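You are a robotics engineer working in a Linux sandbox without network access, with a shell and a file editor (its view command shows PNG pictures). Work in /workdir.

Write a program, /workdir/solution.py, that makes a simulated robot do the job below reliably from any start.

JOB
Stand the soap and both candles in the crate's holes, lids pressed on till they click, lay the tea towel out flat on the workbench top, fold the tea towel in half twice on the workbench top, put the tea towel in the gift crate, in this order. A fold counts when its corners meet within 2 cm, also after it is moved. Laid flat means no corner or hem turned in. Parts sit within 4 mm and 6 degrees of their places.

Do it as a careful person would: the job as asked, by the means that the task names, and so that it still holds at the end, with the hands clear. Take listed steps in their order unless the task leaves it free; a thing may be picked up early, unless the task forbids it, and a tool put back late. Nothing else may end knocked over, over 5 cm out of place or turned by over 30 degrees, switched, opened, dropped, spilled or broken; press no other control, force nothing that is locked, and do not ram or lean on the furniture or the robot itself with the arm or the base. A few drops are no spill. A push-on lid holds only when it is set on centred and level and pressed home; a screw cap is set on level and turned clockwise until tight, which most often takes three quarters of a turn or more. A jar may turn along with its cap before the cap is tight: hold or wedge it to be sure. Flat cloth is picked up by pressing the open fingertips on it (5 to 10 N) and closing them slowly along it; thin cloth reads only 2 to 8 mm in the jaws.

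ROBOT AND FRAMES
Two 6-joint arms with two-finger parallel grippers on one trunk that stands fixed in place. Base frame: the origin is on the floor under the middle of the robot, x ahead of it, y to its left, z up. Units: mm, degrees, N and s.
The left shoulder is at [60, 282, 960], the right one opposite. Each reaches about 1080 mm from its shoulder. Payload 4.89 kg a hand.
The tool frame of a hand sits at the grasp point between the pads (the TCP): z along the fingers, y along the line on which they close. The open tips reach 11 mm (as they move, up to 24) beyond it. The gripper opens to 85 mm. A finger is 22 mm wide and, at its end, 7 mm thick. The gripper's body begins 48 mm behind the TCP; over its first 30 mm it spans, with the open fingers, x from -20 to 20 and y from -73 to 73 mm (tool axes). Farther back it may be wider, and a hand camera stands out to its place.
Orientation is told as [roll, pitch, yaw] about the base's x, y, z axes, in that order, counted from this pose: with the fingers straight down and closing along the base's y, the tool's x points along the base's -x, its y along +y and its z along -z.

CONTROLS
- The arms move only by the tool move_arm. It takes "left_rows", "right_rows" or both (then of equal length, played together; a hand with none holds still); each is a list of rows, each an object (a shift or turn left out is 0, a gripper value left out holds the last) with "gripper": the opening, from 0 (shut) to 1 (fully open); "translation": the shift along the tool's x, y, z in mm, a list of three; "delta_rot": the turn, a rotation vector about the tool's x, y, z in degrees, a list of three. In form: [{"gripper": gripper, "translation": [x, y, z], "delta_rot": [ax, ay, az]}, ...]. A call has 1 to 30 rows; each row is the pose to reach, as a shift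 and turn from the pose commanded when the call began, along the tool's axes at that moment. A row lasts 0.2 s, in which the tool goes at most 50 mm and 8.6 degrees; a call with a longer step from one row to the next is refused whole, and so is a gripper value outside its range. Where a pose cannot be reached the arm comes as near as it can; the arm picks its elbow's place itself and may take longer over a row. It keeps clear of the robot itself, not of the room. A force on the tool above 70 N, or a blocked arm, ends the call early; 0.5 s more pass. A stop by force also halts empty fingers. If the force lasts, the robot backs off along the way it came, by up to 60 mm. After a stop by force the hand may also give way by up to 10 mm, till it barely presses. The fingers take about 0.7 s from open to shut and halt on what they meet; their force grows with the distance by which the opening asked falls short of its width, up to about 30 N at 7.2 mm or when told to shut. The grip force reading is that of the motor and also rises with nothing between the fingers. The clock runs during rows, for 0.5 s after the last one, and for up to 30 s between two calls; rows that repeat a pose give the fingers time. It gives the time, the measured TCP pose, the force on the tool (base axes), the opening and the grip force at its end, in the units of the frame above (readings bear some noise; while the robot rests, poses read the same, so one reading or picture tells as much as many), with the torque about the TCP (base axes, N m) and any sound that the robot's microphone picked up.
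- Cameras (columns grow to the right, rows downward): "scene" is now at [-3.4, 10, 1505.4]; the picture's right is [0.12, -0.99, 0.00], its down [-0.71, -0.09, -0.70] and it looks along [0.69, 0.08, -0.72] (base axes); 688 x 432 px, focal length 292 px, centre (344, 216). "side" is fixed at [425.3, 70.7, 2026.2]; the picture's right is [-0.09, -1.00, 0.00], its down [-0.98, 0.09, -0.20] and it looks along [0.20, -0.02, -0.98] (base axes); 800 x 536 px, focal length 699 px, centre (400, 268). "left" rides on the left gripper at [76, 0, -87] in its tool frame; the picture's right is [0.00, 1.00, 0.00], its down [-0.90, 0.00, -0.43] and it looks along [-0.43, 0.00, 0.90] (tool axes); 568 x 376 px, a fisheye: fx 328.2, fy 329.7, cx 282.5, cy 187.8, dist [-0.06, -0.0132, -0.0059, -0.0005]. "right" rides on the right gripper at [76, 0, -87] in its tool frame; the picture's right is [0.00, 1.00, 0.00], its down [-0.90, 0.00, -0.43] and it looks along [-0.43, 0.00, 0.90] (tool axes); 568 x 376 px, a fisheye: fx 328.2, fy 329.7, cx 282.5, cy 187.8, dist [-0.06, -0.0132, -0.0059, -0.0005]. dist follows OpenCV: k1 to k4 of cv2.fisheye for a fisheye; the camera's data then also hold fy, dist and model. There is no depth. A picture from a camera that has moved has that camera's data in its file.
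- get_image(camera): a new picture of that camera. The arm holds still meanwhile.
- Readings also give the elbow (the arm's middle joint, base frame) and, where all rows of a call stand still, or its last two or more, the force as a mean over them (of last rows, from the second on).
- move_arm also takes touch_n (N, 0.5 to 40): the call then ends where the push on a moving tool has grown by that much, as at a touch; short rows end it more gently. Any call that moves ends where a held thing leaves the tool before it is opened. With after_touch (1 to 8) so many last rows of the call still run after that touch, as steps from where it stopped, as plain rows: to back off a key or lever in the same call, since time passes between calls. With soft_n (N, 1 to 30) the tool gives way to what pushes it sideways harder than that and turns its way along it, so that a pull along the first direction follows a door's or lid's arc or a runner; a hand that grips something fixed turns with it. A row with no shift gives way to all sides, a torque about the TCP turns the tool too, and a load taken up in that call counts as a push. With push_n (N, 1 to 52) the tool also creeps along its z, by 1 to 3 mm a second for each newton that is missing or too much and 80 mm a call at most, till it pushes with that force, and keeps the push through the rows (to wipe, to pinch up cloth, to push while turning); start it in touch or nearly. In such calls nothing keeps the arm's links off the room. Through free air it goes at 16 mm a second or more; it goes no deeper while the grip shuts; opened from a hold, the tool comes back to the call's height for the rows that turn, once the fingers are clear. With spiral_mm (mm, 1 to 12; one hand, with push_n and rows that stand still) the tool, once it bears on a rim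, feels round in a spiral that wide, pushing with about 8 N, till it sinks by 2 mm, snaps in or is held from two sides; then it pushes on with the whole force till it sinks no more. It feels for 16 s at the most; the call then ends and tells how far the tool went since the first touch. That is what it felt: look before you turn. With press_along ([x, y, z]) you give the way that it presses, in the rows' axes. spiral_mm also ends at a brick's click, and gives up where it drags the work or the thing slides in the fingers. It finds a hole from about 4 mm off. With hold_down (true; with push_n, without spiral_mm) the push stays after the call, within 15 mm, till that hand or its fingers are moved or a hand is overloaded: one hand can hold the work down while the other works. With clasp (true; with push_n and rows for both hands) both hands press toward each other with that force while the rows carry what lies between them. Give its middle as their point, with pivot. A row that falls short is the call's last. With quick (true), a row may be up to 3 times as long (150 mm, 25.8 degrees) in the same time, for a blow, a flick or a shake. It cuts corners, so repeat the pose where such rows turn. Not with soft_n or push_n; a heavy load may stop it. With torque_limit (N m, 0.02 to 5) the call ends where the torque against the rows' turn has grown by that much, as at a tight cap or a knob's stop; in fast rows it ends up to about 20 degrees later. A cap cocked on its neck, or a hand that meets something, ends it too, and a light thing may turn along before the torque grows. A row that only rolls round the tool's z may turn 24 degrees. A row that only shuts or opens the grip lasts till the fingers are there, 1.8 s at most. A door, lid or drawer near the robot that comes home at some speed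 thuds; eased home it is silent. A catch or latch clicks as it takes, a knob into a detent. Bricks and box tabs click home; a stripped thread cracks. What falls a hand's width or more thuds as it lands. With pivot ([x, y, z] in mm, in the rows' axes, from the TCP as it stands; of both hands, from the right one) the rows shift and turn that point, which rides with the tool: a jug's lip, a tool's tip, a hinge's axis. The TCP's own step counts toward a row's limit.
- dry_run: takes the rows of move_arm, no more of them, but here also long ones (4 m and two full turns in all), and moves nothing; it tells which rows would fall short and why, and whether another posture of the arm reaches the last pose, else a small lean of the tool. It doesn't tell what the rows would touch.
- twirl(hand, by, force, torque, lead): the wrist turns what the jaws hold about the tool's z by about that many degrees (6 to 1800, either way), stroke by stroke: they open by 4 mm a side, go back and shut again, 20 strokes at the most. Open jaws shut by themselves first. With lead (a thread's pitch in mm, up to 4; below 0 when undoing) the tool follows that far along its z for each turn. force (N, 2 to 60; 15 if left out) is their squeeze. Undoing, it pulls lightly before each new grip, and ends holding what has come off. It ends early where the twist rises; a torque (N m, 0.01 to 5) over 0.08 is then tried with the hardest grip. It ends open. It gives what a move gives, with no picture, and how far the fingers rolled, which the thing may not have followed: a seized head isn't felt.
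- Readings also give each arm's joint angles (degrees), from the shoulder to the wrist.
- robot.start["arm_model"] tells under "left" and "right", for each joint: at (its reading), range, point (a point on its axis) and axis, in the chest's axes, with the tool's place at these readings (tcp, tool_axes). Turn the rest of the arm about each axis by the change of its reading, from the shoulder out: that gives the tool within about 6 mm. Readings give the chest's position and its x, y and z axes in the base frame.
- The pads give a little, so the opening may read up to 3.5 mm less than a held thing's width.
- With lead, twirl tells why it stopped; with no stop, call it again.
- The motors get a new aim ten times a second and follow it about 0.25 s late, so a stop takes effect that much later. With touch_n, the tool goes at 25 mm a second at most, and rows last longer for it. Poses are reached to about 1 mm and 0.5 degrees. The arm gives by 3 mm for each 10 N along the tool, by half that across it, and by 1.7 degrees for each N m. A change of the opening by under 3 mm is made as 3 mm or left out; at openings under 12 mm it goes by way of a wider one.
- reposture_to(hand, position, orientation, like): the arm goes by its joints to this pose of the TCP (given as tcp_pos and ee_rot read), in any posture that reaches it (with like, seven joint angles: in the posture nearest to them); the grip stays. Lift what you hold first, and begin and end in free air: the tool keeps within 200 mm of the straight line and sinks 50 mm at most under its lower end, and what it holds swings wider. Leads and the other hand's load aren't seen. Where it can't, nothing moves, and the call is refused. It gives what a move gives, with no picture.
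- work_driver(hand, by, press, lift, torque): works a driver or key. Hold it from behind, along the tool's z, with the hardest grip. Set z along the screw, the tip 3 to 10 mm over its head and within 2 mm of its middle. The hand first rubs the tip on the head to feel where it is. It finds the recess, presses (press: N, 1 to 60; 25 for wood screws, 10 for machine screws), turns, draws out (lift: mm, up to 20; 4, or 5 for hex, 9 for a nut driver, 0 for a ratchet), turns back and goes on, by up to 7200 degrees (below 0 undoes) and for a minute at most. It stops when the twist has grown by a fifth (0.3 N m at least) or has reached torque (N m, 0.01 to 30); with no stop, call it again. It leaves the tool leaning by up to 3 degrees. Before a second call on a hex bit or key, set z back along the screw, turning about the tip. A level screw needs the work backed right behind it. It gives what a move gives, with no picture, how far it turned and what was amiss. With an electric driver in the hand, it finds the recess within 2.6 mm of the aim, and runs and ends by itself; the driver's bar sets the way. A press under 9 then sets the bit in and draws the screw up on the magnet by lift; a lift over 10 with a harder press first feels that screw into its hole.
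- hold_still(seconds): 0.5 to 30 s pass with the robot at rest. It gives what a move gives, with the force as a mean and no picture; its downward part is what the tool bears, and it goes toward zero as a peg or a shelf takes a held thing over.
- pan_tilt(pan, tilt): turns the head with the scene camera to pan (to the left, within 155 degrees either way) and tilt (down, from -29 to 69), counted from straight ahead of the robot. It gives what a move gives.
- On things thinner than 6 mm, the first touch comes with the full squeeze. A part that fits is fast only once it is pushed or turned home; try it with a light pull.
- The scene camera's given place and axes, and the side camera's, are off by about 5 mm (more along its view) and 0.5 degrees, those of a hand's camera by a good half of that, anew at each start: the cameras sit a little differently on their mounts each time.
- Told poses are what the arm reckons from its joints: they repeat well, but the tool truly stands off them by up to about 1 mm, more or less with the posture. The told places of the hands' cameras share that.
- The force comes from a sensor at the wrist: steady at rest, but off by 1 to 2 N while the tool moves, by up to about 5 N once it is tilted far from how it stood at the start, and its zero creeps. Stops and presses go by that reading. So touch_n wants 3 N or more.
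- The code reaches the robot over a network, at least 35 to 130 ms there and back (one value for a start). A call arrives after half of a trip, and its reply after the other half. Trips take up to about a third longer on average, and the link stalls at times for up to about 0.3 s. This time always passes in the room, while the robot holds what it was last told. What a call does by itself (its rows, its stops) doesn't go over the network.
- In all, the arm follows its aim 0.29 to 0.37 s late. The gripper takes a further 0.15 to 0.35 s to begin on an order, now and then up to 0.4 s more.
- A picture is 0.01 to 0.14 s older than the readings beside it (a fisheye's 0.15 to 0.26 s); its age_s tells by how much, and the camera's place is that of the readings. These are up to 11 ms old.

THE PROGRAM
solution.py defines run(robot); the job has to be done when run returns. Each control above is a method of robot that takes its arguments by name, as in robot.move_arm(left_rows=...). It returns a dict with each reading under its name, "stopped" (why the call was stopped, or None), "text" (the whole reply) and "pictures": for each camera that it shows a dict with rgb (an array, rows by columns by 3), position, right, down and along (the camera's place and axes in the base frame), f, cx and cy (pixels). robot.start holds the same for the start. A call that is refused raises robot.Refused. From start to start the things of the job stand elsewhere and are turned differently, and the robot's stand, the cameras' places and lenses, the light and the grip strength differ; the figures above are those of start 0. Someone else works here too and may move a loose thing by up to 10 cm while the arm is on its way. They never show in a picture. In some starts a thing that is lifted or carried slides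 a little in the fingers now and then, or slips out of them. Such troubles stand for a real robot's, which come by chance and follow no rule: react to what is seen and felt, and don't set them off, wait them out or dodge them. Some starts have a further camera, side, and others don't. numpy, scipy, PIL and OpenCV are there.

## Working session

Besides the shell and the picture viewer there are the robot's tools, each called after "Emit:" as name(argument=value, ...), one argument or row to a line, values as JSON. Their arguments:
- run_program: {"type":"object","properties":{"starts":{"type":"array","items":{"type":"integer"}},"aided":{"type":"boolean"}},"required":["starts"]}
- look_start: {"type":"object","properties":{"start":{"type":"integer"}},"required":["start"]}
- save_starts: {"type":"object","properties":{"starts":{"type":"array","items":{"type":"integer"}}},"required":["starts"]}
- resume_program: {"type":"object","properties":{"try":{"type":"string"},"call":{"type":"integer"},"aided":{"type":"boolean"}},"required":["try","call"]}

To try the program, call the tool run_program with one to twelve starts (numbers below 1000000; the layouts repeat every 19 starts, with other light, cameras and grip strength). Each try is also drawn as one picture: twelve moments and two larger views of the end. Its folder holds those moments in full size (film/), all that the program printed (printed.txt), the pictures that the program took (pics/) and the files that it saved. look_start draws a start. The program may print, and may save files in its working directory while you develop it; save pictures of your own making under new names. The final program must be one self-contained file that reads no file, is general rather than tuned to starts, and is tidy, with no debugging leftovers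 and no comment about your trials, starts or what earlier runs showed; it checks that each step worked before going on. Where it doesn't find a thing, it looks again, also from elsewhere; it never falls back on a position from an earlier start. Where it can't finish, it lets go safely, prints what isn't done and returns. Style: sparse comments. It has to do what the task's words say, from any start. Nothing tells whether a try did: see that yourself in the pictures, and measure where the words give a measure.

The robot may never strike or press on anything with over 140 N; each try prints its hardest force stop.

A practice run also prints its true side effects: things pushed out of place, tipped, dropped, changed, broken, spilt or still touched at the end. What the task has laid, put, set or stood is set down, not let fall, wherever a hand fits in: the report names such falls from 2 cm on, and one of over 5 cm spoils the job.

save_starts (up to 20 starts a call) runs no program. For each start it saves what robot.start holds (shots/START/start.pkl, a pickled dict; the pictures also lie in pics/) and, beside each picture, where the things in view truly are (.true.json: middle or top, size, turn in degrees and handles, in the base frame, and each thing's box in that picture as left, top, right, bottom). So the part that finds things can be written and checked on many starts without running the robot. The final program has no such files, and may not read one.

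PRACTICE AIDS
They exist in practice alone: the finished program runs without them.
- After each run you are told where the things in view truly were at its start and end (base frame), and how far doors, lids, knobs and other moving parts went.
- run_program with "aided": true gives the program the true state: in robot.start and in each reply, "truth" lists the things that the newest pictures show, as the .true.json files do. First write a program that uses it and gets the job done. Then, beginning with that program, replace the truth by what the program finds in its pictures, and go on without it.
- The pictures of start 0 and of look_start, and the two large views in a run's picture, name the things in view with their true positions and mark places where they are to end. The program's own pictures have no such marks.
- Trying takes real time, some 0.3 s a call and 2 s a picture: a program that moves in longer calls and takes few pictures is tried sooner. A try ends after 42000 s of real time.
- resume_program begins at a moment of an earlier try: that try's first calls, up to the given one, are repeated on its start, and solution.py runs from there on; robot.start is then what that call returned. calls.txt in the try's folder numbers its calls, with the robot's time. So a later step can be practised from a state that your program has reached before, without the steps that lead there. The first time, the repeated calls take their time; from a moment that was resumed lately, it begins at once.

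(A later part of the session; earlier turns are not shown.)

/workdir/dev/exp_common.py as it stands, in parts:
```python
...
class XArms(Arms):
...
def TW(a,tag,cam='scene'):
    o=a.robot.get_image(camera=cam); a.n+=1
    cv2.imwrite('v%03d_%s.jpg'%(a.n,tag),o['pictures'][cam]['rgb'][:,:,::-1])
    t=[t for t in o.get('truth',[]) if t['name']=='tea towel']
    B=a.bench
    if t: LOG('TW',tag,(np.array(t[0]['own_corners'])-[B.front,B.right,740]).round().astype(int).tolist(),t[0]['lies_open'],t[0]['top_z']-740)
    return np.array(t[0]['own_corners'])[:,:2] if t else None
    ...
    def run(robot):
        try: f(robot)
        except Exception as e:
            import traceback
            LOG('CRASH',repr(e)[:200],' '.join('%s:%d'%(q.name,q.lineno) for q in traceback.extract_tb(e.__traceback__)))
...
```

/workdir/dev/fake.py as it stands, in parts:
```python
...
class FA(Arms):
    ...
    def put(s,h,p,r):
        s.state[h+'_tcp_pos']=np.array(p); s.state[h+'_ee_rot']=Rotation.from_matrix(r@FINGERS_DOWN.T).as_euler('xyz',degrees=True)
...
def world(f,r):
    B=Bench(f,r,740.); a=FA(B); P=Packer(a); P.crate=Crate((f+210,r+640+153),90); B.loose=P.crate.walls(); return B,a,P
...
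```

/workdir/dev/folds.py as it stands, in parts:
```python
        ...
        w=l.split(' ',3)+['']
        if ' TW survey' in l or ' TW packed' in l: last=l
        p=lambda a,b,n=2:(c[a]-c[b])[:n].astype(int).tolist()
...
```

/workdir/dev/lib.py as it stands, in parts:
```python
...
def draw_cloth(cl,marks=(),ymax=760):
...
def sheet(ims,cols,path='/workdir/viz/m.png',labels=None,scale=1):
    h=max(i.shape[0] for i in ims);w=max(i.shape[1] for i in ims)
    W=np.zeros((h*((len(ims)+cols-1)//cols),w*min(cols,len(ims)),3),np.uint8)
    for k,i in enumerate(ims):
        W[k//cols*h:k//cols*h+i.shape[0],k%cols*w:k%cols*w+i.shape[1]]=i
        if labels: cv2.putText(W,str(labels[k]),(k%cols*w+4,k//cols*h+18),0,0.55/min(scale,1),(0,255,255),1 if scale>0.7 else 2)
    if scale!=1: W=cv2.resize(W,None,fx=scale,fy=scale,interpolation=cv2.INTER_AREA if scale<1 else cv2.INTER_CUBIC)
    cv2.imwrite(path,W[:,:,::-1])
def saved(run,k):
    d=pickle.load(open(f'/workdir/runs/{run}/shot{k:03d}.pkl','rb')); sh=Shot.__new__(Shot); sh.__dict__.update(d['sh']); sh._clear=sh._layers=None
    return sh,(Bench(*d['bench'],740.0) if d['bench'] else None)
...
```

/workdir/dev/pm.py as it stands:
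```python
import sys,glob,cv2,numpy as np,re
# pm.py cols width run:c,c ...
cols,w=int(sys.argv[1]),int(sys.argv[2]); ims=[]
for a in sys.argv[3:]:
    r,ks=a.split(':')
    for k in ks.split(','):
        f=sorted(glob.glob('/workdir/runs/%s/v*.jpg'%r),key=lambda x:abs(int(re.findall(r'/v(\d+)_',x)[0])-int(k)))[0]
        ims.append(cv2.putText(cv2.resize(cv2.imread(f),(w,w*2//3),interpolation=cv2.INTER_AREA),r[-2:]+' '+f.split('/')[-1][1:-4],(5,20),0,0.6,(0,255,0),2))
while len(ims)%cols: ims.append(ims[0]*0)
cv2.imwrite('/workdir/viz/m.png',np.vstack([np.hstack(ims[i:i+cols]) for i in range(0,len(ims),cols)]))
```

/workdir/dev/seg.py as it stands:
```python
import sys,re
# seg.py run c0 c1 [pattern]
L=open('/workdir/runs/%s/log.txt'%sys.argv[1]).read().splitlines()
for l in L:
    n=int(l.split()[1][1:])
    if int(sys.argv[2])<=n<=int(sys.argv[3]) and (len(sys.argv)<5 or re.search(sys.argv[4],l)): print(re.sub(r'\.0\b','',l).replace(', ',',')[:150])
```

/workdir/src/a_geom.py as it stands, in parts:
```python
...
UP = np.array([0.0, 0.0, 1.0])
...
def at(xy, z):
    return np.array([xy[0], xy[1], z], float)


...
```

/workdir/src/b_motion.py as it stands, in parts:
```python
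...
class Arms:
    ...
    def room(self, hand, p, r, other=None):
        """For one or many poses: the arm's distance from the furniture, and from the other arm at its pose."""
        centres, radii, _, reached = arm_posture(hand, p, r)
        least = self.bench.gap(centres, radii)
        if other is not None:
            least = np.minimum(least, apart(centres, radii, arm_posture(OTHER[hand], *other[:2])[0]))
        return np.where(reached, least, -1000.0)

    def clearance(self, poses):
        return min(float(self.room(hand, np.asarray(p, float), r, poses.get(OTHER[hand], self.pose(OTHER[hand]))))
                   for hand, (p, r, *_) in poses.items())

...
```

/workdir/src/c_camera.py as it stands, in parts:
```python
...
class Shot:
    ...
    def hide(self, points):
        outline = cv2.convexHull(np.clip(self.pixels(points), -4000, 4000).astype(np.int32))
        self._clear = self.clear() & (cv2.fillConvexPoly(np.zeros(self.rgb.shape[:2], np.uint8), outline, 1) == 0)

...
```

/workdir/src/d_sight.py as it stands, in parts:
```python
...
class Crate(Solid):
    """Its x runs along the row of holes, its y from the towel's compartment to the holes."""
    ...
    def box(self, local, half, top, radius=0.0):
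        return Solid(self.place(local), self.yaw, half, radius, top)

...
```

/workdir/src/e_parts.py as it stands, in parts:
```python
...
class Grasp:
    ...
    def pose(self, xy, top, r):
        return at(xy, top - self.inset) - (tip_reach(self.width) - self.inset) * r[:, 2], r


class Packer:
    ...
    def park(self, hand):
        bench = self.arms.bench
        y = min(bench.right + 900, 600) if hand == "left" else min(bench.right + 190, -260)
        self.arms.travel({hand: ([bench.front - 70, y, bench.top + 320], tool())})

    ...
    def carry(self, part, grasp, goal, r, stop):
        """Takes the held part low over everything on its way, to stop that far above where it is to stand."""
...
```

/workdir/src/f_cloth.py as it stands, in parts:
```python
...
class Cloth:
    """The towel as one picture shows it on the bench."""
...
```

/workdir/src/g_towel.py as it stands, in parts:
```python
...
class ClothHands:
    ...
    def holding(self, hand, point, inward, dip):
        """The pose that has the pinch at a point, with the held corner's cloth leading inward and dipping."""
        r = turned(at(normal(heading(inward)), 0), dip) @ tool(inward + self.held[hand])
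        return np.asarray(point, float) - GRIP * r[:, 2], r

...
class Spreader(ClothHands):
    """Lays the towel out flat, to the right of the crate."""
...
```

View /workdir/viz/m.png

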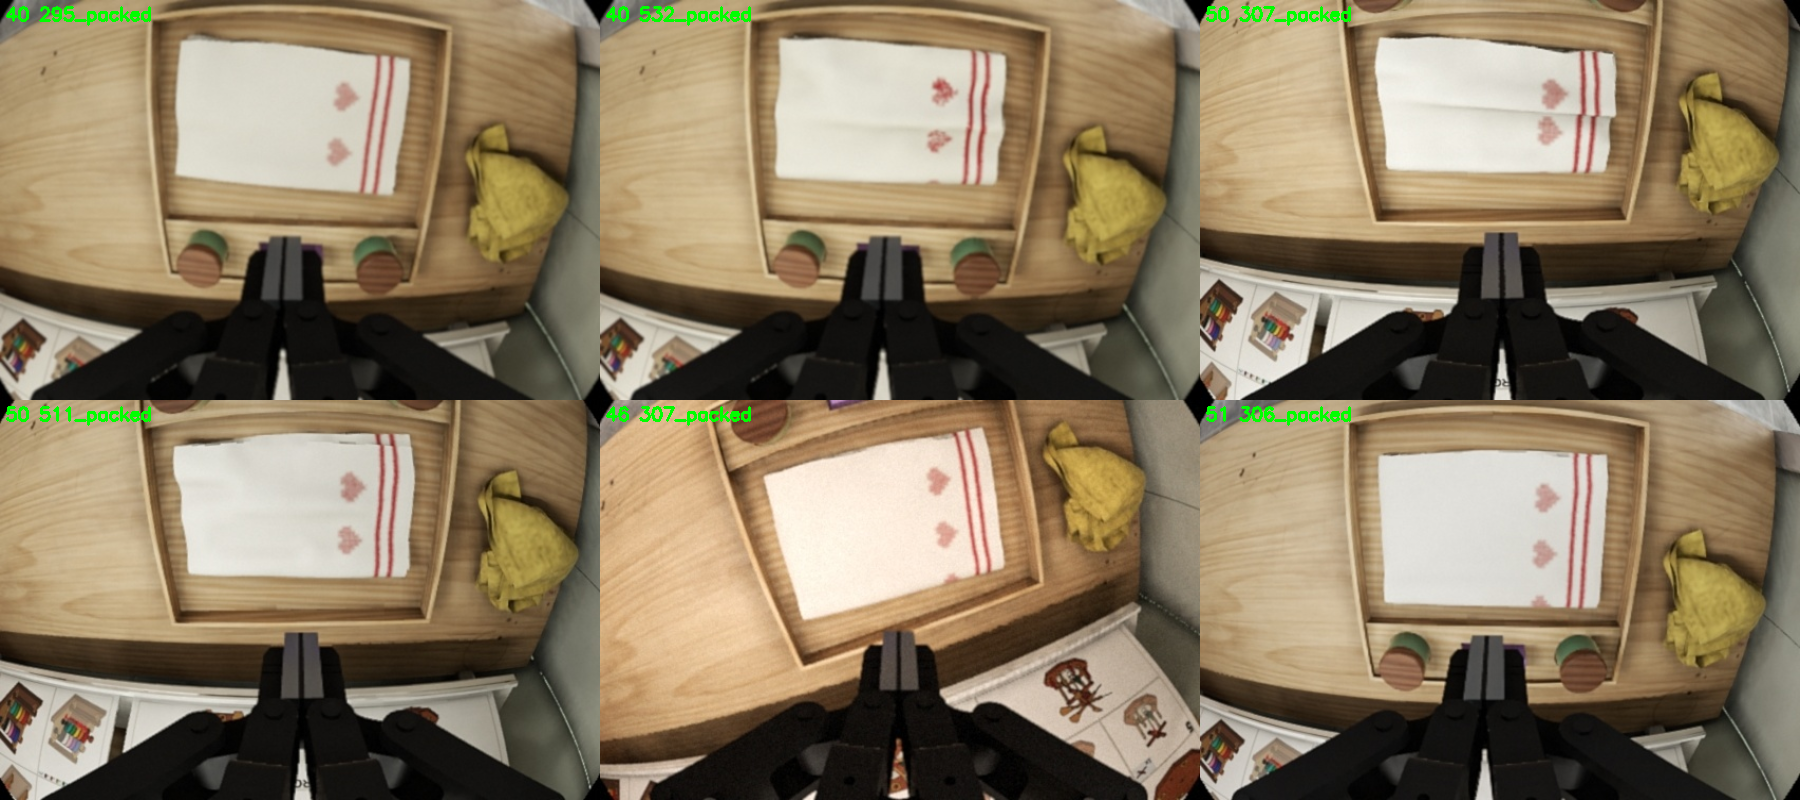

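```bash
cd /workdir; cat > dev/lays.py <<'EOF'
import sys,re,glob,ast,numpy as np
def cs(l): return np.array(ast.literal_eval(l[l.index('[['):l.index(']]')+2]),float)
R=[]
for d in sorted(sum((glob.glob('/workdir/runs/%s_start*'%r) for r in sys.argv[1:]),[])):
    L=open(d+'/log.txt').read().splitlines()
    for i,l in enumerate(L):
        if ' TW midlay' in l and ' open ' in L[i+1]:
            b,c=cs(L[i-1]),cs(l); o=np.argsort(b[:,2]); lo,hi=sorted(o[:2],key=lambda k:b[k,1]),sorted(o[2:],key=lambda k:b[k,1])
            v=ast.literal_eval(L[i+1][L[i+1].index('['):]) if '[' in L[i+1] else [-99,0]
            R.append((v[0],'%s %s %s z%s held%s back%s w%d'%(d[-11:].replace('_start',':'),l.split()[1],v,b[lo,2].astype(int).tolist(),b[hi,2].astype(int).tolist(),c[lo,0].astype(int).tolist(),abs(c[lo[0],1]-c[lo[1],1]))))
for v,s in sorted(R):
    if -37<v<8: print(s.replace(', ',','))
EOF
python3 dev/lays.py 055 064
```

```text
055:36 c318 [-30.0,14.4] z[41,11] held[275,295] back[176,230] w436
064:49 c273 [-25.0,6.8] z[92,22] held[298,276] back[166,238] w472
055:25 c314 [-24.0,28.0] z[26,104] held[287,283] back[239,102] w428
055:33 c374 [-23.0,2.0] z[32,100] held[246,287] back[218,170] w438
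064:41 c498 [-22.0,14.0] z[20,93] held[285,291] back[242,166] w442
055:35 c503 [-20.0,12.0] z[70,21] held[305,276] back[201,241] w454
055:31 c468 [-19.0,25.0] z[78,24] held[281,277] back[178,240] w452
064:54 c687 [-11.0,20.0] z[22,87] held[279,291] back[240,146] w418
055:21 c490 [-10.5,2.0] z[13,15] held[284,287] back[220,234] w472
055:31 c500 [-10.0,14.0] z[42,19] held[292,289] back[206,234] w470
064:43 c277 [-9.0,9.0] z[15,13] held[302,291] back[218,236] w476
064:43 c343 [-8.0,10.0] z[14,13] held[301,289] back[218,238] w473
064:43 c311 [-6.0,11.0] z[10,14] held[282,291] back[218,236] w474
055:21 c458 [-3.0,17.0] z[20,70] held[281,276] back[238,198] w468
055:33 c216 [2.0,10.0] z[15,42] held[270,278] back[232,202] w444
055:33 c537 [2.0,15.0] z[26,80] held[283,273] back[242,188] w442
064:54 c249 [2.0,23.0] z[15,20] held[295,275] back[218,242] w476
055:25 c172 [2.3,25.0] z[27,32] held[282,294] back[242,205] w474
055:21 c522 [4.0,10.0] z[1,17] held[288,292] back[232,228] w470
055:25 c411 [4.0,16.0] z[14,13] held[289,289] back[218,237] w472
055:33 c167 [4.0,14.0] z[30,25] held[256,277] back[226,202] w442
064:42 c454 [5.0,13.0] z[10,14] held[284,287] back[228,234] w474
064:49 c311 [5.0,11.0] z[10,14] held[281,287] back[228,234] w472
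064:42 c165 [6.0,18.0] z[16,17] held[305,276] back[194,242] w456
055:21 c160 [7.0,11.0] z[12,92] held[301,287] back[238,142] w348
```

```bash
cd /workdir; python3 dev/seg.py 064_start43 424 475 | cut -c1-150;  python3 dev/seg.py 064_start41 384 436 | cut -c1-150; python3 dev/seg.py 064_start54 124 177 | cut -c1-150; cat dev/ends.py; cat dev/tv2.py
```

```text
1000 c424 pinched right 42 0 10 2.1
1006 c426 no shake
1006 c426 no shake
1006 c426 no shake
1010 c429 TW hang [[188,321,557],[226,339,136],[150,346,24],[242,333,298]] 0.1 579
1010 c429 end [151,330,16]
1025 c433 TW trail [[186,115,404],[188,238,2],[200,341,4],[238,147,148]] 0.2 428
1029 c435 lowest [199.2,342.3] True 108.8
1033 c437 take left [199.2,342.3] True True [2,-0.1]
1040 c440 pinched left 42 0 0 2.7
1054 c444 span 521.3 True [[-0,-5,1],[-1,4,0]] [2.3,2.1]
1066 c449 TW laid [[314,85,46],[246,545,1],[312,620,48],[84,235,11]] 0.4 75
1077 c455 apex right [82,-102.9]
1080 c457 take right [79.8,237.4] True True [0.2,2.9]
1087 c460 pinched right 42 0 0 2.3
1096 c463 span 442.6 True [[0,-4,1],[-1,2,-0]] [2.3,2.3]
1103 c466 span 442.9 True [[0,-4,1],[-0,3,0]] [2.3,2.3]
1112 c470 TW before [[312,160,37],[340,561,209],[360,573,288],[330,104,287]] 0.2 310
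1120 c474 TW midlay [[222,161,1],[48,583,1],[-24,571,-6],[-48,105,-9]] 0.6 28
1120 c474 open 310 [-38,-8]
858 c385 no shake
858 c385 no shake
858 c385 no shake
862 c388 TW hang [[136,344,357],[182,348,50],[206,410,134],[178,304,565]] 0.1 587
862 c388 end [181,330,44]
876 c392 TW trail [[146,152,188],[170,316,1],[236,236,1],[174,106,399]] 0.2 423
880 c394 lowest [168.6,316.1] True 81.4
884 c396 take left [168.6,316.1] True True [2,-0.3]
890 c399 pinched left 42 0 0 2.6
903 c402 span 491.9 True [[-0,-4,0],[1,2,0]] [2.6,3.2]
910 c405 span 494.5 True [[-0,-4,-0],[0,4,0]] [2.6,3.2]
921 c410 TW laid [[120,210,3],[316,604,50],[280,568,1],[306,100,47]] 0.4 74
932 c416 apex right [117,-155.3]
935 c418 take right [118.4,214.9] True True [0.1,1.2]
942 c421 pinched right 42 0 0 2.6
952 c424 span 444.9 True [[-0,-3,0],[2,4,-0]] [2.6,2.6]
958 c427 span 444.9 True [[0,-4,0],[1,3,0]] [2.6,2.6]
968 c431 TW before [[336,102,284],[362,562,284],[370,592,240],[338,170,29]] 0.2 308
977 c435 TW midlay [[-42,102,-10],[-24,562,-12],[30,594,1],[230,170,1]] 0.6 32
977 c435 open 307 [-38,-0.2]
269 c125 no shake
269 c125 no shake
269 c125 no shake
273 c128 TW hang [[86,400,138],[178,322,571],[206,310,288],[210,324,35]] 0.1 585
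273 c128 end [211,330,54]
288 c132 TW trail [[124,220,1],[176,122,403],[240,106,131],[188,354,20]] 0.2 416
293 c134 lowest [201.6,353.5] True 49.6
296 c136 take left [201.6,353.5] True False [-0,-6.5]
309 c139 pinched left 55 0 10 4.6
325 c143 span 514.7 True [[-1,-6,-1],[2,6,-0]] [1.9,2.3]
331 c146 span 511 True [[-1,-5,-1],[2,5,-1]] [1.9,2.3]
343 c151 TW laid [[216,554,1],[300,104,60],[102,254,1],[284,658,49]] 0.4 73
354 c157 apex right [105.2,-108.5]
358 c159 take right [104.7,259.7] True True [0.4,2.9]
365 c162 pinched right 42 0 0 2.3
374 c165 span 413.7 True [[-1,-3,-2],[1,4,-1]] [2.3,2.3]
381 c168 span 415.3 True [[-1,-2,-1],[1,2,-1]] [2.3,2.3]
392 c172 TW before [[342,446,212],[366,184,28],[340,126,280],[330,588,275]] 0.1 305
401 c176 TW midlay [[6,450,7],[232,196,1],[-42,126,-11],[-62,584,-14]] 0.5 32
401 c176 open 275 [-38,10]
from lib import *
import ast,re
LOG=lambda *a:0
def cs(l): return np.array(ast.literal_eval(l[l.index('[['):l.index(']]')+2]),float)
ims=[];lab=[]
for a in sys.argv[2:]:
    s,ks=a.split(':'); run=sys.argv[1]+'_start'+s
    L=open('/workdir/runs/%s/log.txt'%run).read().splitlines()
    have=sorted(int(re.findall(r'shot(\d+)',f)[0]) for f in glob.glob('/workdir/runs/%s/shot*.pkl'%run))
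    for k in map(int,ks.split(',')):
        i=next(i for i,l in enumerate(L) if int(l.split()[1][1:])>=k and (' TW trail' in l or ' TW laid' in l))
        t=cs(L[i]); n=int(L[i].split()[1][1:]); m=next(m for m in L[i:] if m.split()[2]=='take'); p=np.array(ast.literal_eval(m[m.index('['):m.index(']')+1]))
        sh,B=saved(run,min(h for h in have if h>n)); o=np.array([B.front,B.right])
        v=TopView(sh,o+p-[110,170],o+p+[110,70],741,0.6); im=v.rgb.clip(0,255).astype(np.uint8).copy()
        f=lambda q:tuple(int(round(u)) for u in ((np.array(q[:2])+o-v.low)/v.step)[::-1])
        cv2.drawMarker(im,f(p),(0,0,255),0,12,2)
        for c in t:
            if c[2]<40: cv2.circle(im,f(c),6,(0,200,0),2)
        ims.append(np.ascontiguousarray(im[::-1,::-1])); lab.append('%s c%d'%(s,k))
sheet(ims,5,labels=lab)
from lib import *
# tv2.py cols scale run:k,k  -> top views with a 50 mm grid (x -50..350 up, y from y0)
ims=[];L=[]
y0=int(os.environ.get('Y0',170)); y1=int(os.environ.get('Y1',530)); x1=int(os.environ.get('X1',350))
for a in sys.argv[3:]:
    run,ks=a.split(':')
    for k in ks.split(','):
        sh,B=saved(run,int(k))
        v=TopView(sh,(B.front-50,B.right+y0),(B.front+x1,B.right+y1),741,0.5)
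        im=v.rgb.clip(0,255).astype(np.uint8).copy(); im[~v.seen]//=2
        for x in range(0,x1,50): im[(x+50)*2,::6]=(0,0,255)
        for y in range(-(-y0//50)*50,y1,50): im[::6,(y-y0)*2]=(0,0,255)
        ims.append(np.ascontiguousarray(im[::-1,::-1])); L.append(run[4:]+' '+k)
sheet(ims,int(sys.argv[1]),labels=L,scale=float(sys.argv[2]))
```

```bash
cd /workdir; for d in runs/064*; do awk '/no shake/{n++} /TW hang/{printf "h%d ",n;n=0} / span /{if(n)printf "s%d ",n;n=0} /TW (laid|before)/{if(n)printf "s%d ",n;n=0} END{print ""}' $d/log.txt; done; python3 dev/pm.py 4 500 064_start43:429,449,470,474 064_start41:388,410,431,435 064_start54:128,151,172,176; python3 - <<'EOF'
import cv2,glob,numpy as np,re
ims=[]
for r,ks in (('43',(429,449,470,474)),('41',(388,410,431,435)),('54',(128,151,172,176))):
    row=[]
    for k in ks:
        f=glob.glob('/workdir/runs/064_start%s/v%03d_*.jpg'%(r,k))[0]; im=cv2.imread(f)
        row.append(cv2.resize(im[70:290,290:570],None,fx=1.8,fy=1.8,interpolation=cv2.INTER_CUBIC))
    ims.append(np.hstack(row))
cv2.imwrite('/workdir/viz/m.png',np.vstack(ims))
EOF
```

```text
h2 h2 h2 
h3 h3 h3 h3 h3 h3 
h3 h3 
h3 h3 h3 h3 h3 h3 
h3 h3 h3 h3 
h3 
h3 h3 h3 h3 h3 h3 
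h3 h3 h3 
h3 h3 h3 h3 h3 h3 
h3 
h3 h3 h3 h3 h3 h3 h3 
h3 h3 h3 h3 h3 h3 
```

View /workdir/viz/m.png

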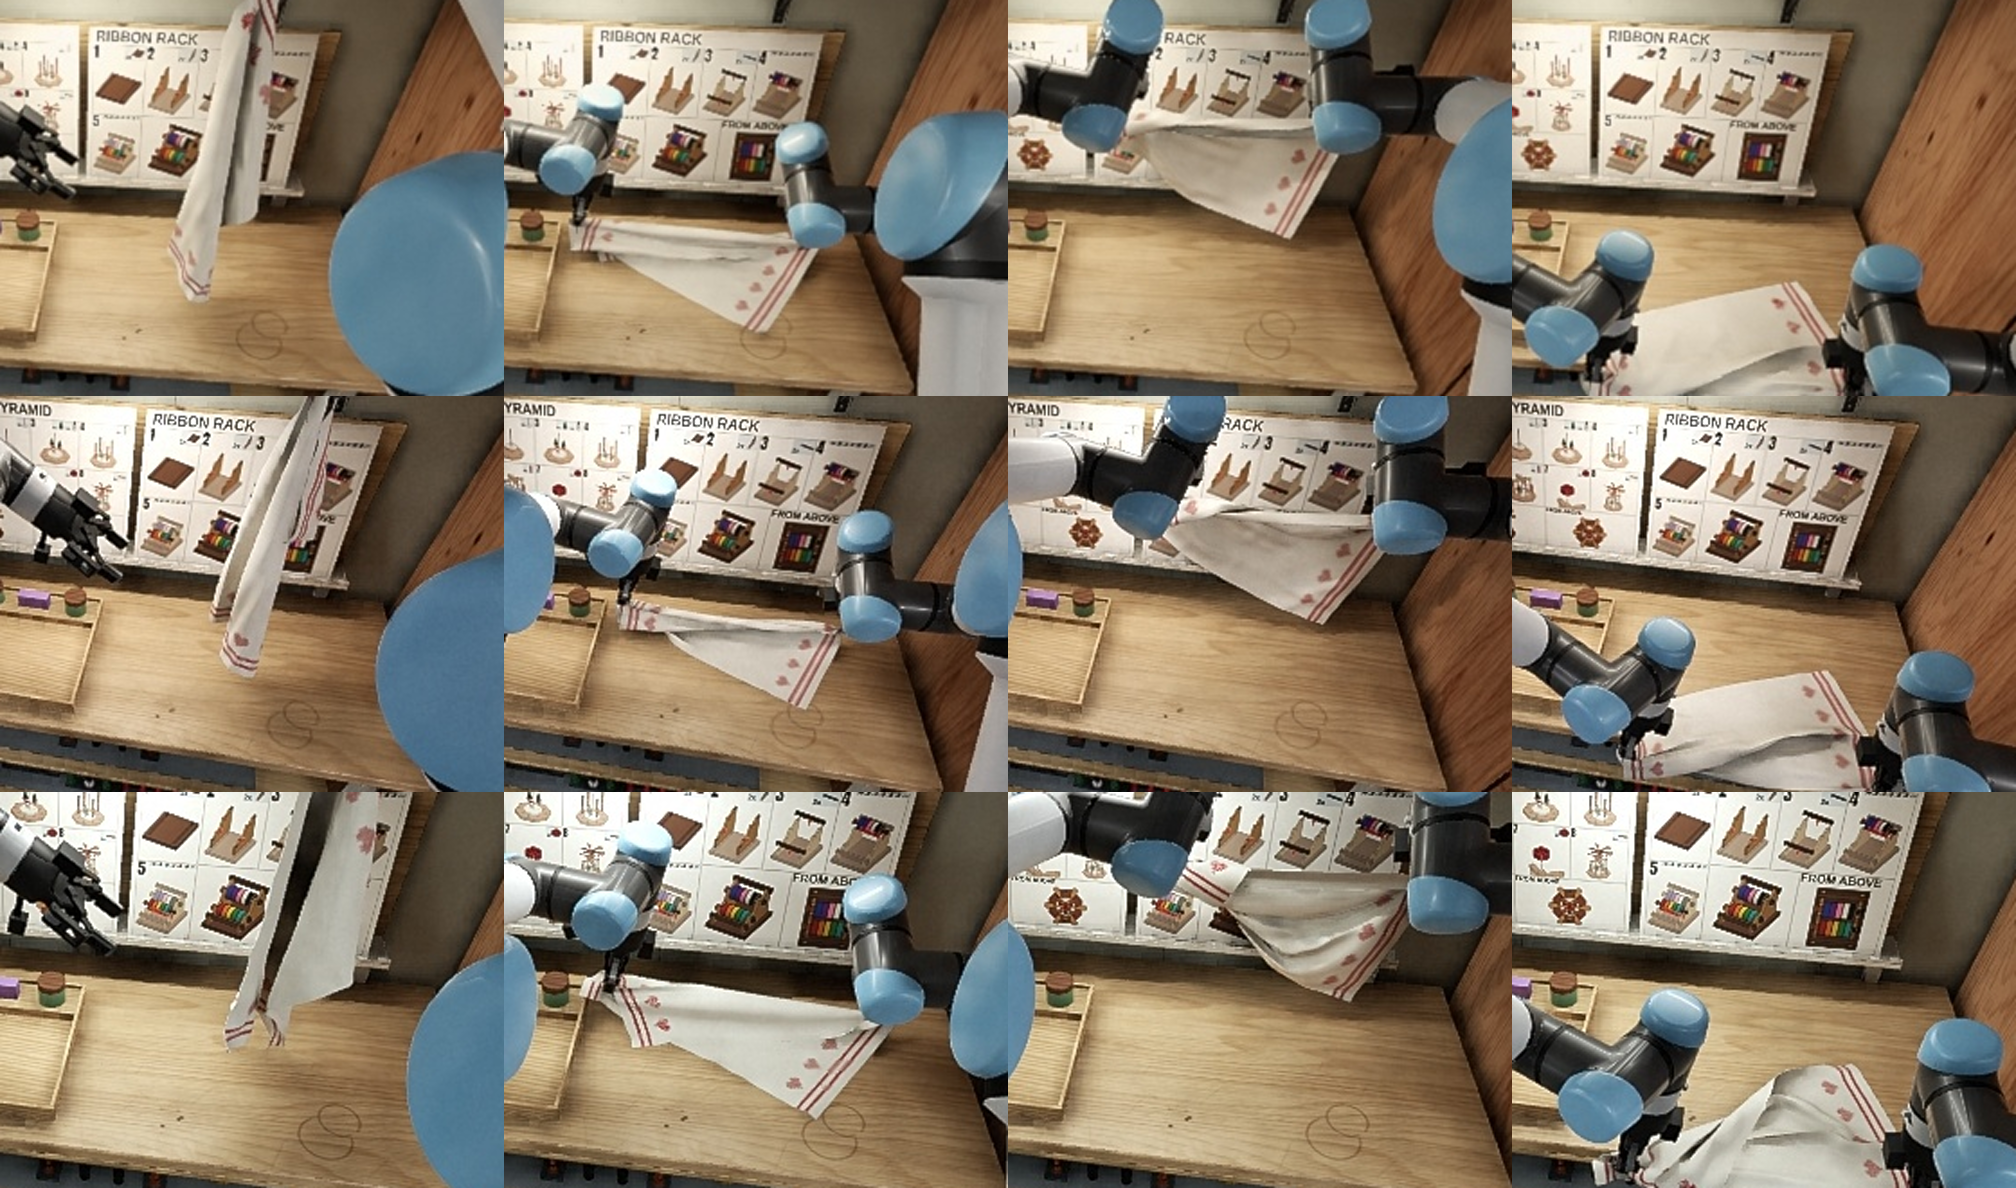

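```bash
cd /workdir; cat > dev/hangs.py <<'EOF'
import sys,re,glob,ast,numpy as np
def cs(l): return np.array(ast.literal_eval(l[l.index('[['):l.index(']]')+2]),float)
R=[]
for d in sorted(sum((glob.glob('/workdir/runs/%s_start*'%r) for r in sys.argv[1:]),[])):
    L=open(d+'/log.txt').read().splitlines()
    for i,l in enumerate(L):
        if l.split()[2]=='pinched': pin=l.split()
        if l.split()[2]=='take': tk='TF'[l.split('] ')[1].startswith('False')]+'TF'[l.split('] ')[1].split()[1]=='False']
        if ' TW hang' in l:
            c=cs(l); H=np.linalg.norm(c-[175,330,570],axis=1).min(); e=L[i+1]
            ln=570-ast.literal_eval(e[e.index('['):])[2] if '[' in e else 478
            res='-';span=0;low='';g=''
            for m in L[i+1:]:
                w=m.split()
                if ' TW hang' in m or w[2]=='TROUBLE': break
                if ' TW trail' in m: t=cs(m)
                if w[2]=='lowest':
                    p=ast.literal_eval(m[m.index('['):m.index(']')+1]); e=np.linalg.norm(t[:,:2]-p,axis=1)[t[:,2]<25]
                    low='%s%.0f/%.0f'%('t' if 'True' in m else 'n',e.min() if len(e) else 999,float(w[-1]))
                if w[2]=='pinched' and not g: g=w[-1]
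                if w[2]=='span' and res=='-': span=float(w[3])
                if w[2]=='apex' and res=='-': res=w[3][0]
                if ' TW before' in m: z=np.sort(cs(m)[:,2]); res+=' %d'%z[1]+(' GOOD' if z[1]<55 else ''); break
            R.append((ln,'%3.0f/%3.0f H%-3.0f %s g%s %s g%s S%.0f %s'%(ln,570-c[:,2].min(),H,tk,pin[-1],low,g,span,res)))
R=[s for _,s in sorted(R) if _>420]; h=(len(R)+1)//2
for a,b in zip(R[:h],R[h:]+['']): print('%-58s%s'%(a,b))
EOF
python3 dev/hangs.py 055 064; cat > /tmp/k2.py <<'EOF'
from fake import *
for f,r in ((418,-580),(468,-480),(518,-480),(568,-480),(418,-380)):
  for turn in (0,180):
    B,a,P=world(f,r); S=Spreader(a,P); S.held={'right':turn}; P.park('left'); a.put('right',*S.holding('right',[B.front+175,B.right+330,800],90,0))
    S.carry([{'right':S.holding('right',[B.front+175,B.right+330,z],90,40)} for z in (980,1310)],30)
    p,R=a.pose('right')
    print(f,r,turn,[(round(float(a.room('right',p+d,R))),round(a.clearance({'right':(p+d,R)}))) for d in (0*UP,40*UP,-40*UP,np.array([0,44,0]),np.array([0,110,0]),np.array([0,-110,0]),np.array([-110,0,0]))])
EOF
PYTHONPATH=dev:$PYTHONPATH python3 /tmp/k2.py; grep -n "def park" -A16 src/e_parts.py
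```

```text
432/496 H36  TT g2.3 t1/120 g2.0 S0 -                     516/491 H113 TT g5.8 n3/0 g6.7 S459 l 214
446/443 H36  TT g2.4 t1/66 g6.0 S0 -                      516/535 H9   TF g5.7 t14/50 g4.6 S511 r 212
448/440 H34  FF g8.0 t37/95 g S0 -                        524/511 H43  FF g3.2 t4/72 g2.4 S546 l 70
448/497 H36  TT g2.4 n37/0 g7.2 S0 -                      524/514 H28  TT g6.9 t2/62 g2.8 S524 r 70
452/497 H38  TT g4.5 t2/120 g2.5 S0 -                     524/539 H21  TF g1.9 t1/90 g2.6 S565 r 93
454/434 H91  TF g2.0 t4/84 g2.4 S0 -                      526/501 H11  TT g3.2 t4/43 g2.4 S549 r 25 GOOD
458/469 H107 TT g2.7 n27/0 g3.1 S416 r 276                526/520 H27  TT g3.2 t1/81 g2.6 S494 r 240
460/439 H30  TT g4.0 t75/56 g5.9 S417 l 188               526/521 H34  TT g2.3 n40/0 g2.7 S510 l 18 GOOD
462/460 H107 TF g6.8 t30/22 g7.6 S513 l 187               528/494 H80  TF g6.2 t4/74 g2.3 S534 r 32 GOOD
466/499 H34  TT g2.5 t3/52 g2.5 S537 l 25 GOOD            528/510 H67  TT g2.3 t2/22 g5.9 S537 r 44 GOOD
470/461 H16  TF g4.8 t47/45 g2.3 S442 l 261               528/536 H29  TT g2.5 n4/0 g8.0 S484 r 191
472/518 H28  TT g2.9 t0/98 g2.3 S530 r 104                530/525 H30  TT g2.4 n42/0 g2.7 S527 l 21 GOOD
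478/458 H98  TF g5.7 t3/22 g12.0 S461 l 157               530/527 H29  TT g5.2 t2/41 g2.8 S547 r 92
478/466 H133 TT g3.5 t74/58 g7.2 S430 -                   532/545 H23  TF g2.5 t3/70 g2.0 S527 r
478/471 H75  TF g4.0 n22/0 g8.4 S419 r 265                534/535 H27  TT g6.0 t7/34 g3.3 S541 l 23 GOOD
478/483 H8   FF g8.0 t77/76 g2.9 S484 r 144               536/524 H28  TT g2.3 t13/22 g7.2 S546 r 32 GOOD
480/534 H25  FF g2.4 t13/21 g2.0 S583 -                   538/510 H31  TT g2.8 n6/0 g7.6 S494 l 17 GOOD
484/519 H36  TT g2.4 t43/22 g7.2 S479 l 28 GOOD           538/520 H25  TT g2.4 t1/69 g2.4 S551 r 22 GOOD
486/454 H74  FF g8.0 t1/36 g6.1 S470 r 87                 538/525 H28  TT g2.3 t0/110 g2.3 S553 l 20 GOOD
488/461 H27  TF g8.0 t84/49 g12.0 S462 l 227              540/503 H32  TT g2.4 t3/120 g5.1 S537 l 23 GOOD
488/481 H30  TT g6.1 t12/120 g6.1 S449 r 264              544/524 H29  TT g4.4 n6/0 g5.3 S556 r 34 GOOD
494/515 H33  TT g2.4 t3/92 g2.4 S540 l 21 GOOD            546/542 H23  TF g2.4 t2/62 g1.2 S0 -
498/497 H98  TF g2.1 t2/45 g3.1 S490 l 96                 550/542 H18  TT g2.0 t2/80 g2.4 S571 r 28 GOOD
500/513 H36  TT g2.3 t29/22 g3.2 S484 l 29 GOOD           552/528 H29  TT g2.5 t3/77 g5.5 S526 l 34 GOOD
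500/520 H44  TT g2.4 t3/62 g2.9 S546 l 30 GOOD            554/523 H21  TF g2.4 n31/0 g2.0 S532 l 39 GOOD
502/514 H34  TT g2.4 n56/0 g2.4 S501 l 22 GOOD            554/530 H31  TT g2.8 n25/0 g6.0 S536 l 78
502/516 H33  TT g2.6 t40/22 g2.9 S502 l 19 GOOD           554/534 H33  TT g2.3 t46/44 g6.9 S538 l 25 GOOD
504/471 H129 TT g2.6 t47/44 g2.6 S450 l 170               554/535 H5   TT g4.8 t6/36 g2.5 S582 r 24 GOOD
504/524 H39  TF g2.0 t1/22 g3.5 S532 r 162                554/546 H20  TF g2.1 t2/109 g2.7 S521 r 209
508/442 H20  TT g8.7 t110/95 g6.5 S492 l 70               556/507 H28  TT g6.7 t2/22 g10.9 S558 r 80
508/500 H7   TF g2.8 n1/0 g11.5 S532 l 92                 556/524 H39  TF g2.0 t49/20 g3.5 S526 r 133
508/512 H36  TT g2.4 t65/61 g6.0 S527 r 88                560/529 H20  TF g8.0 t31/100 g5.3 S554 r 52 GOOD
508/523 H37  TT g2.3 n6/0 g6.4 S476 l 22 GOOD             560/535 H33  TT g7.2 t2/98 g2.4 S553 l 24 GOOD
510/511 H24  TT g8.0 t2/67 g2.4 S532 r 20 GOOD            564/524 H27  FF g4.8 t2/65 g2.4 S568 r 26 GOOD
510/515 H45  FF g2.3 t3/83 g2.3 S545 r 41 GOOD            564/528 H28  TT g2.3 t9/45 g6.8 S559 l 26 GOOD
512/472 H30  FF g7.2 t4/52 g2.8 S475 l 171                564/532 H30  TT g2.5 n16/0 g3.1 S550 l 19 GOOD
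514/519 H31  TT g7.1 t4/101 g5.3 S544 l 18 GOOD           564/552 H14  TT g4.8 t3/120 g2.3 S564 l 20 GOOD
514/536 H23  TT g2.4 t3/86 g2.4 S552 r 100                564/553 H15  TF g2.4 t4/22 g8.8 S584 -
418 -580 0 [(40, 40), (-1000, -1000), (40, 40), (40, 40), (-1000, -1000), (40, 40), (150, 150)]
418 -580 180 [(40, 40), (-1000, -1000), (40, 40), (40, 40), (-1000, -1000), (40, 40), (150, 150)]
468 -480 0 [(59, 59), (-1000, -1000), (59, 59), (-1000, -1000), (-1000, -1000), (59, 59), (169, 169)]
468 -480 180 [(59, 59), (-1000, -1000), (59, 59), (-1000, -1000), (-1000, -1000), (59, 59), (169, 169)]
518 -480 0 [(65, 65), (-1000, -1000), (65, 65), (-1000, -1000), (-1000, -1000), (65, 65), (175, 175)]
518 -480 180 [(65, 65), (-1000, -1000), (65, 65), (-1000, -1000), (-1000, -1000), (65, 65), (175, 175)]
568 -480 0 [(75, 75), (-1000, -1000), (75, 75), (-1000, -1000), (-1000, -1000), (75, 75), (185, 185)]
568 -480 180 [(75, 75), (-1000, -1000), (75, 75), (-1000, -1000), (-1000, -1000), (75, 75), (185, 185)]
418 -380 0 [(74, 74), (-1000, -1000), (74, 74), (-1000, -1000), (-1000, -1000), (74, 74), (160, 160)]
418 -380 180 [(74, 74), (-1000, -1000), (74, 74), (-1000, -1000), (-1000, -1000), (74, 74), (160, 160)]
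31:    def park(self, hand):
32-        bench = self.arms.bench
33-        y = min(bench.right + 900, 600) if hand == "left" else min(bench.right + 190, -260)
34-        self.arms.travel({hand: ([bench.front - 70, y, bench.top + 320], tool())})
35-
36-    def find_room(self):
37-        arms = self.arms
38-        for pan, tilt in ((None, None), (8, 48), (-10, 55), (25, 55), (8, 38)):
39-            if pan is not None:
40-                arms.call("pan_tilt", pan=pan, tilt=tilt)
41-            shot = arms.shot("scene")
42-            arms.bench = find_bench(shot)
43-            self.crate = arms.bench and find_crate(shot, arms.bench)
44-            if self.crate:
45-                break
46-        else:
47-            raise Trouble("the workbench and the crate were not found")
```

```bash
cd /workdir; cat > dev/after.py <<'EOF'
from lib import *
import ast,re
def cs(l): return np.array(ast.literal_eval(l[l.index('[['):l.index(']]')+2]),float)
ims=[];lab=[]
for d in sorted(sum((glob.glob('/workdir/runs/%s_start*'%r) for r in sys.argv[1:]),[])):
    L=open(d+'/log.txt').read().splitlines(); run=d.split('/')[-1]; laid=False
    for l in L:
        if ' STATE' in l: st=eval(l.split('STATE ')[1]); crate=Crate(st['crate'][:2],st['crate'][2]); laid=False
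        if ' TW midlay' in l: laid=True
        if ' TW survey' in l: last=l
        if ' TW hang' in l and laid:
            laid=False; k=int(last.split()[1][1:])-1; sh,B=saved(run,k)
            rim=crate.box((0,0),(160,160),0).rim(40)[0]; sh.hide([at(xy,z) for xy in rim for z in (740,800)])
            ims.append(draw_cloth(Cloth(sh,B),cs(last)[:,:2]+[B.front,B.right])[-420:,-680:]); lab.append('%s %d'%(run[-2:],k))
sheet(ims,5,labels=lab,scale=0.58)
EOF
PYTHONPATH=dev:$PYTHONPATH python3 dev/after.py 064 055
```

```text
(no output)
```

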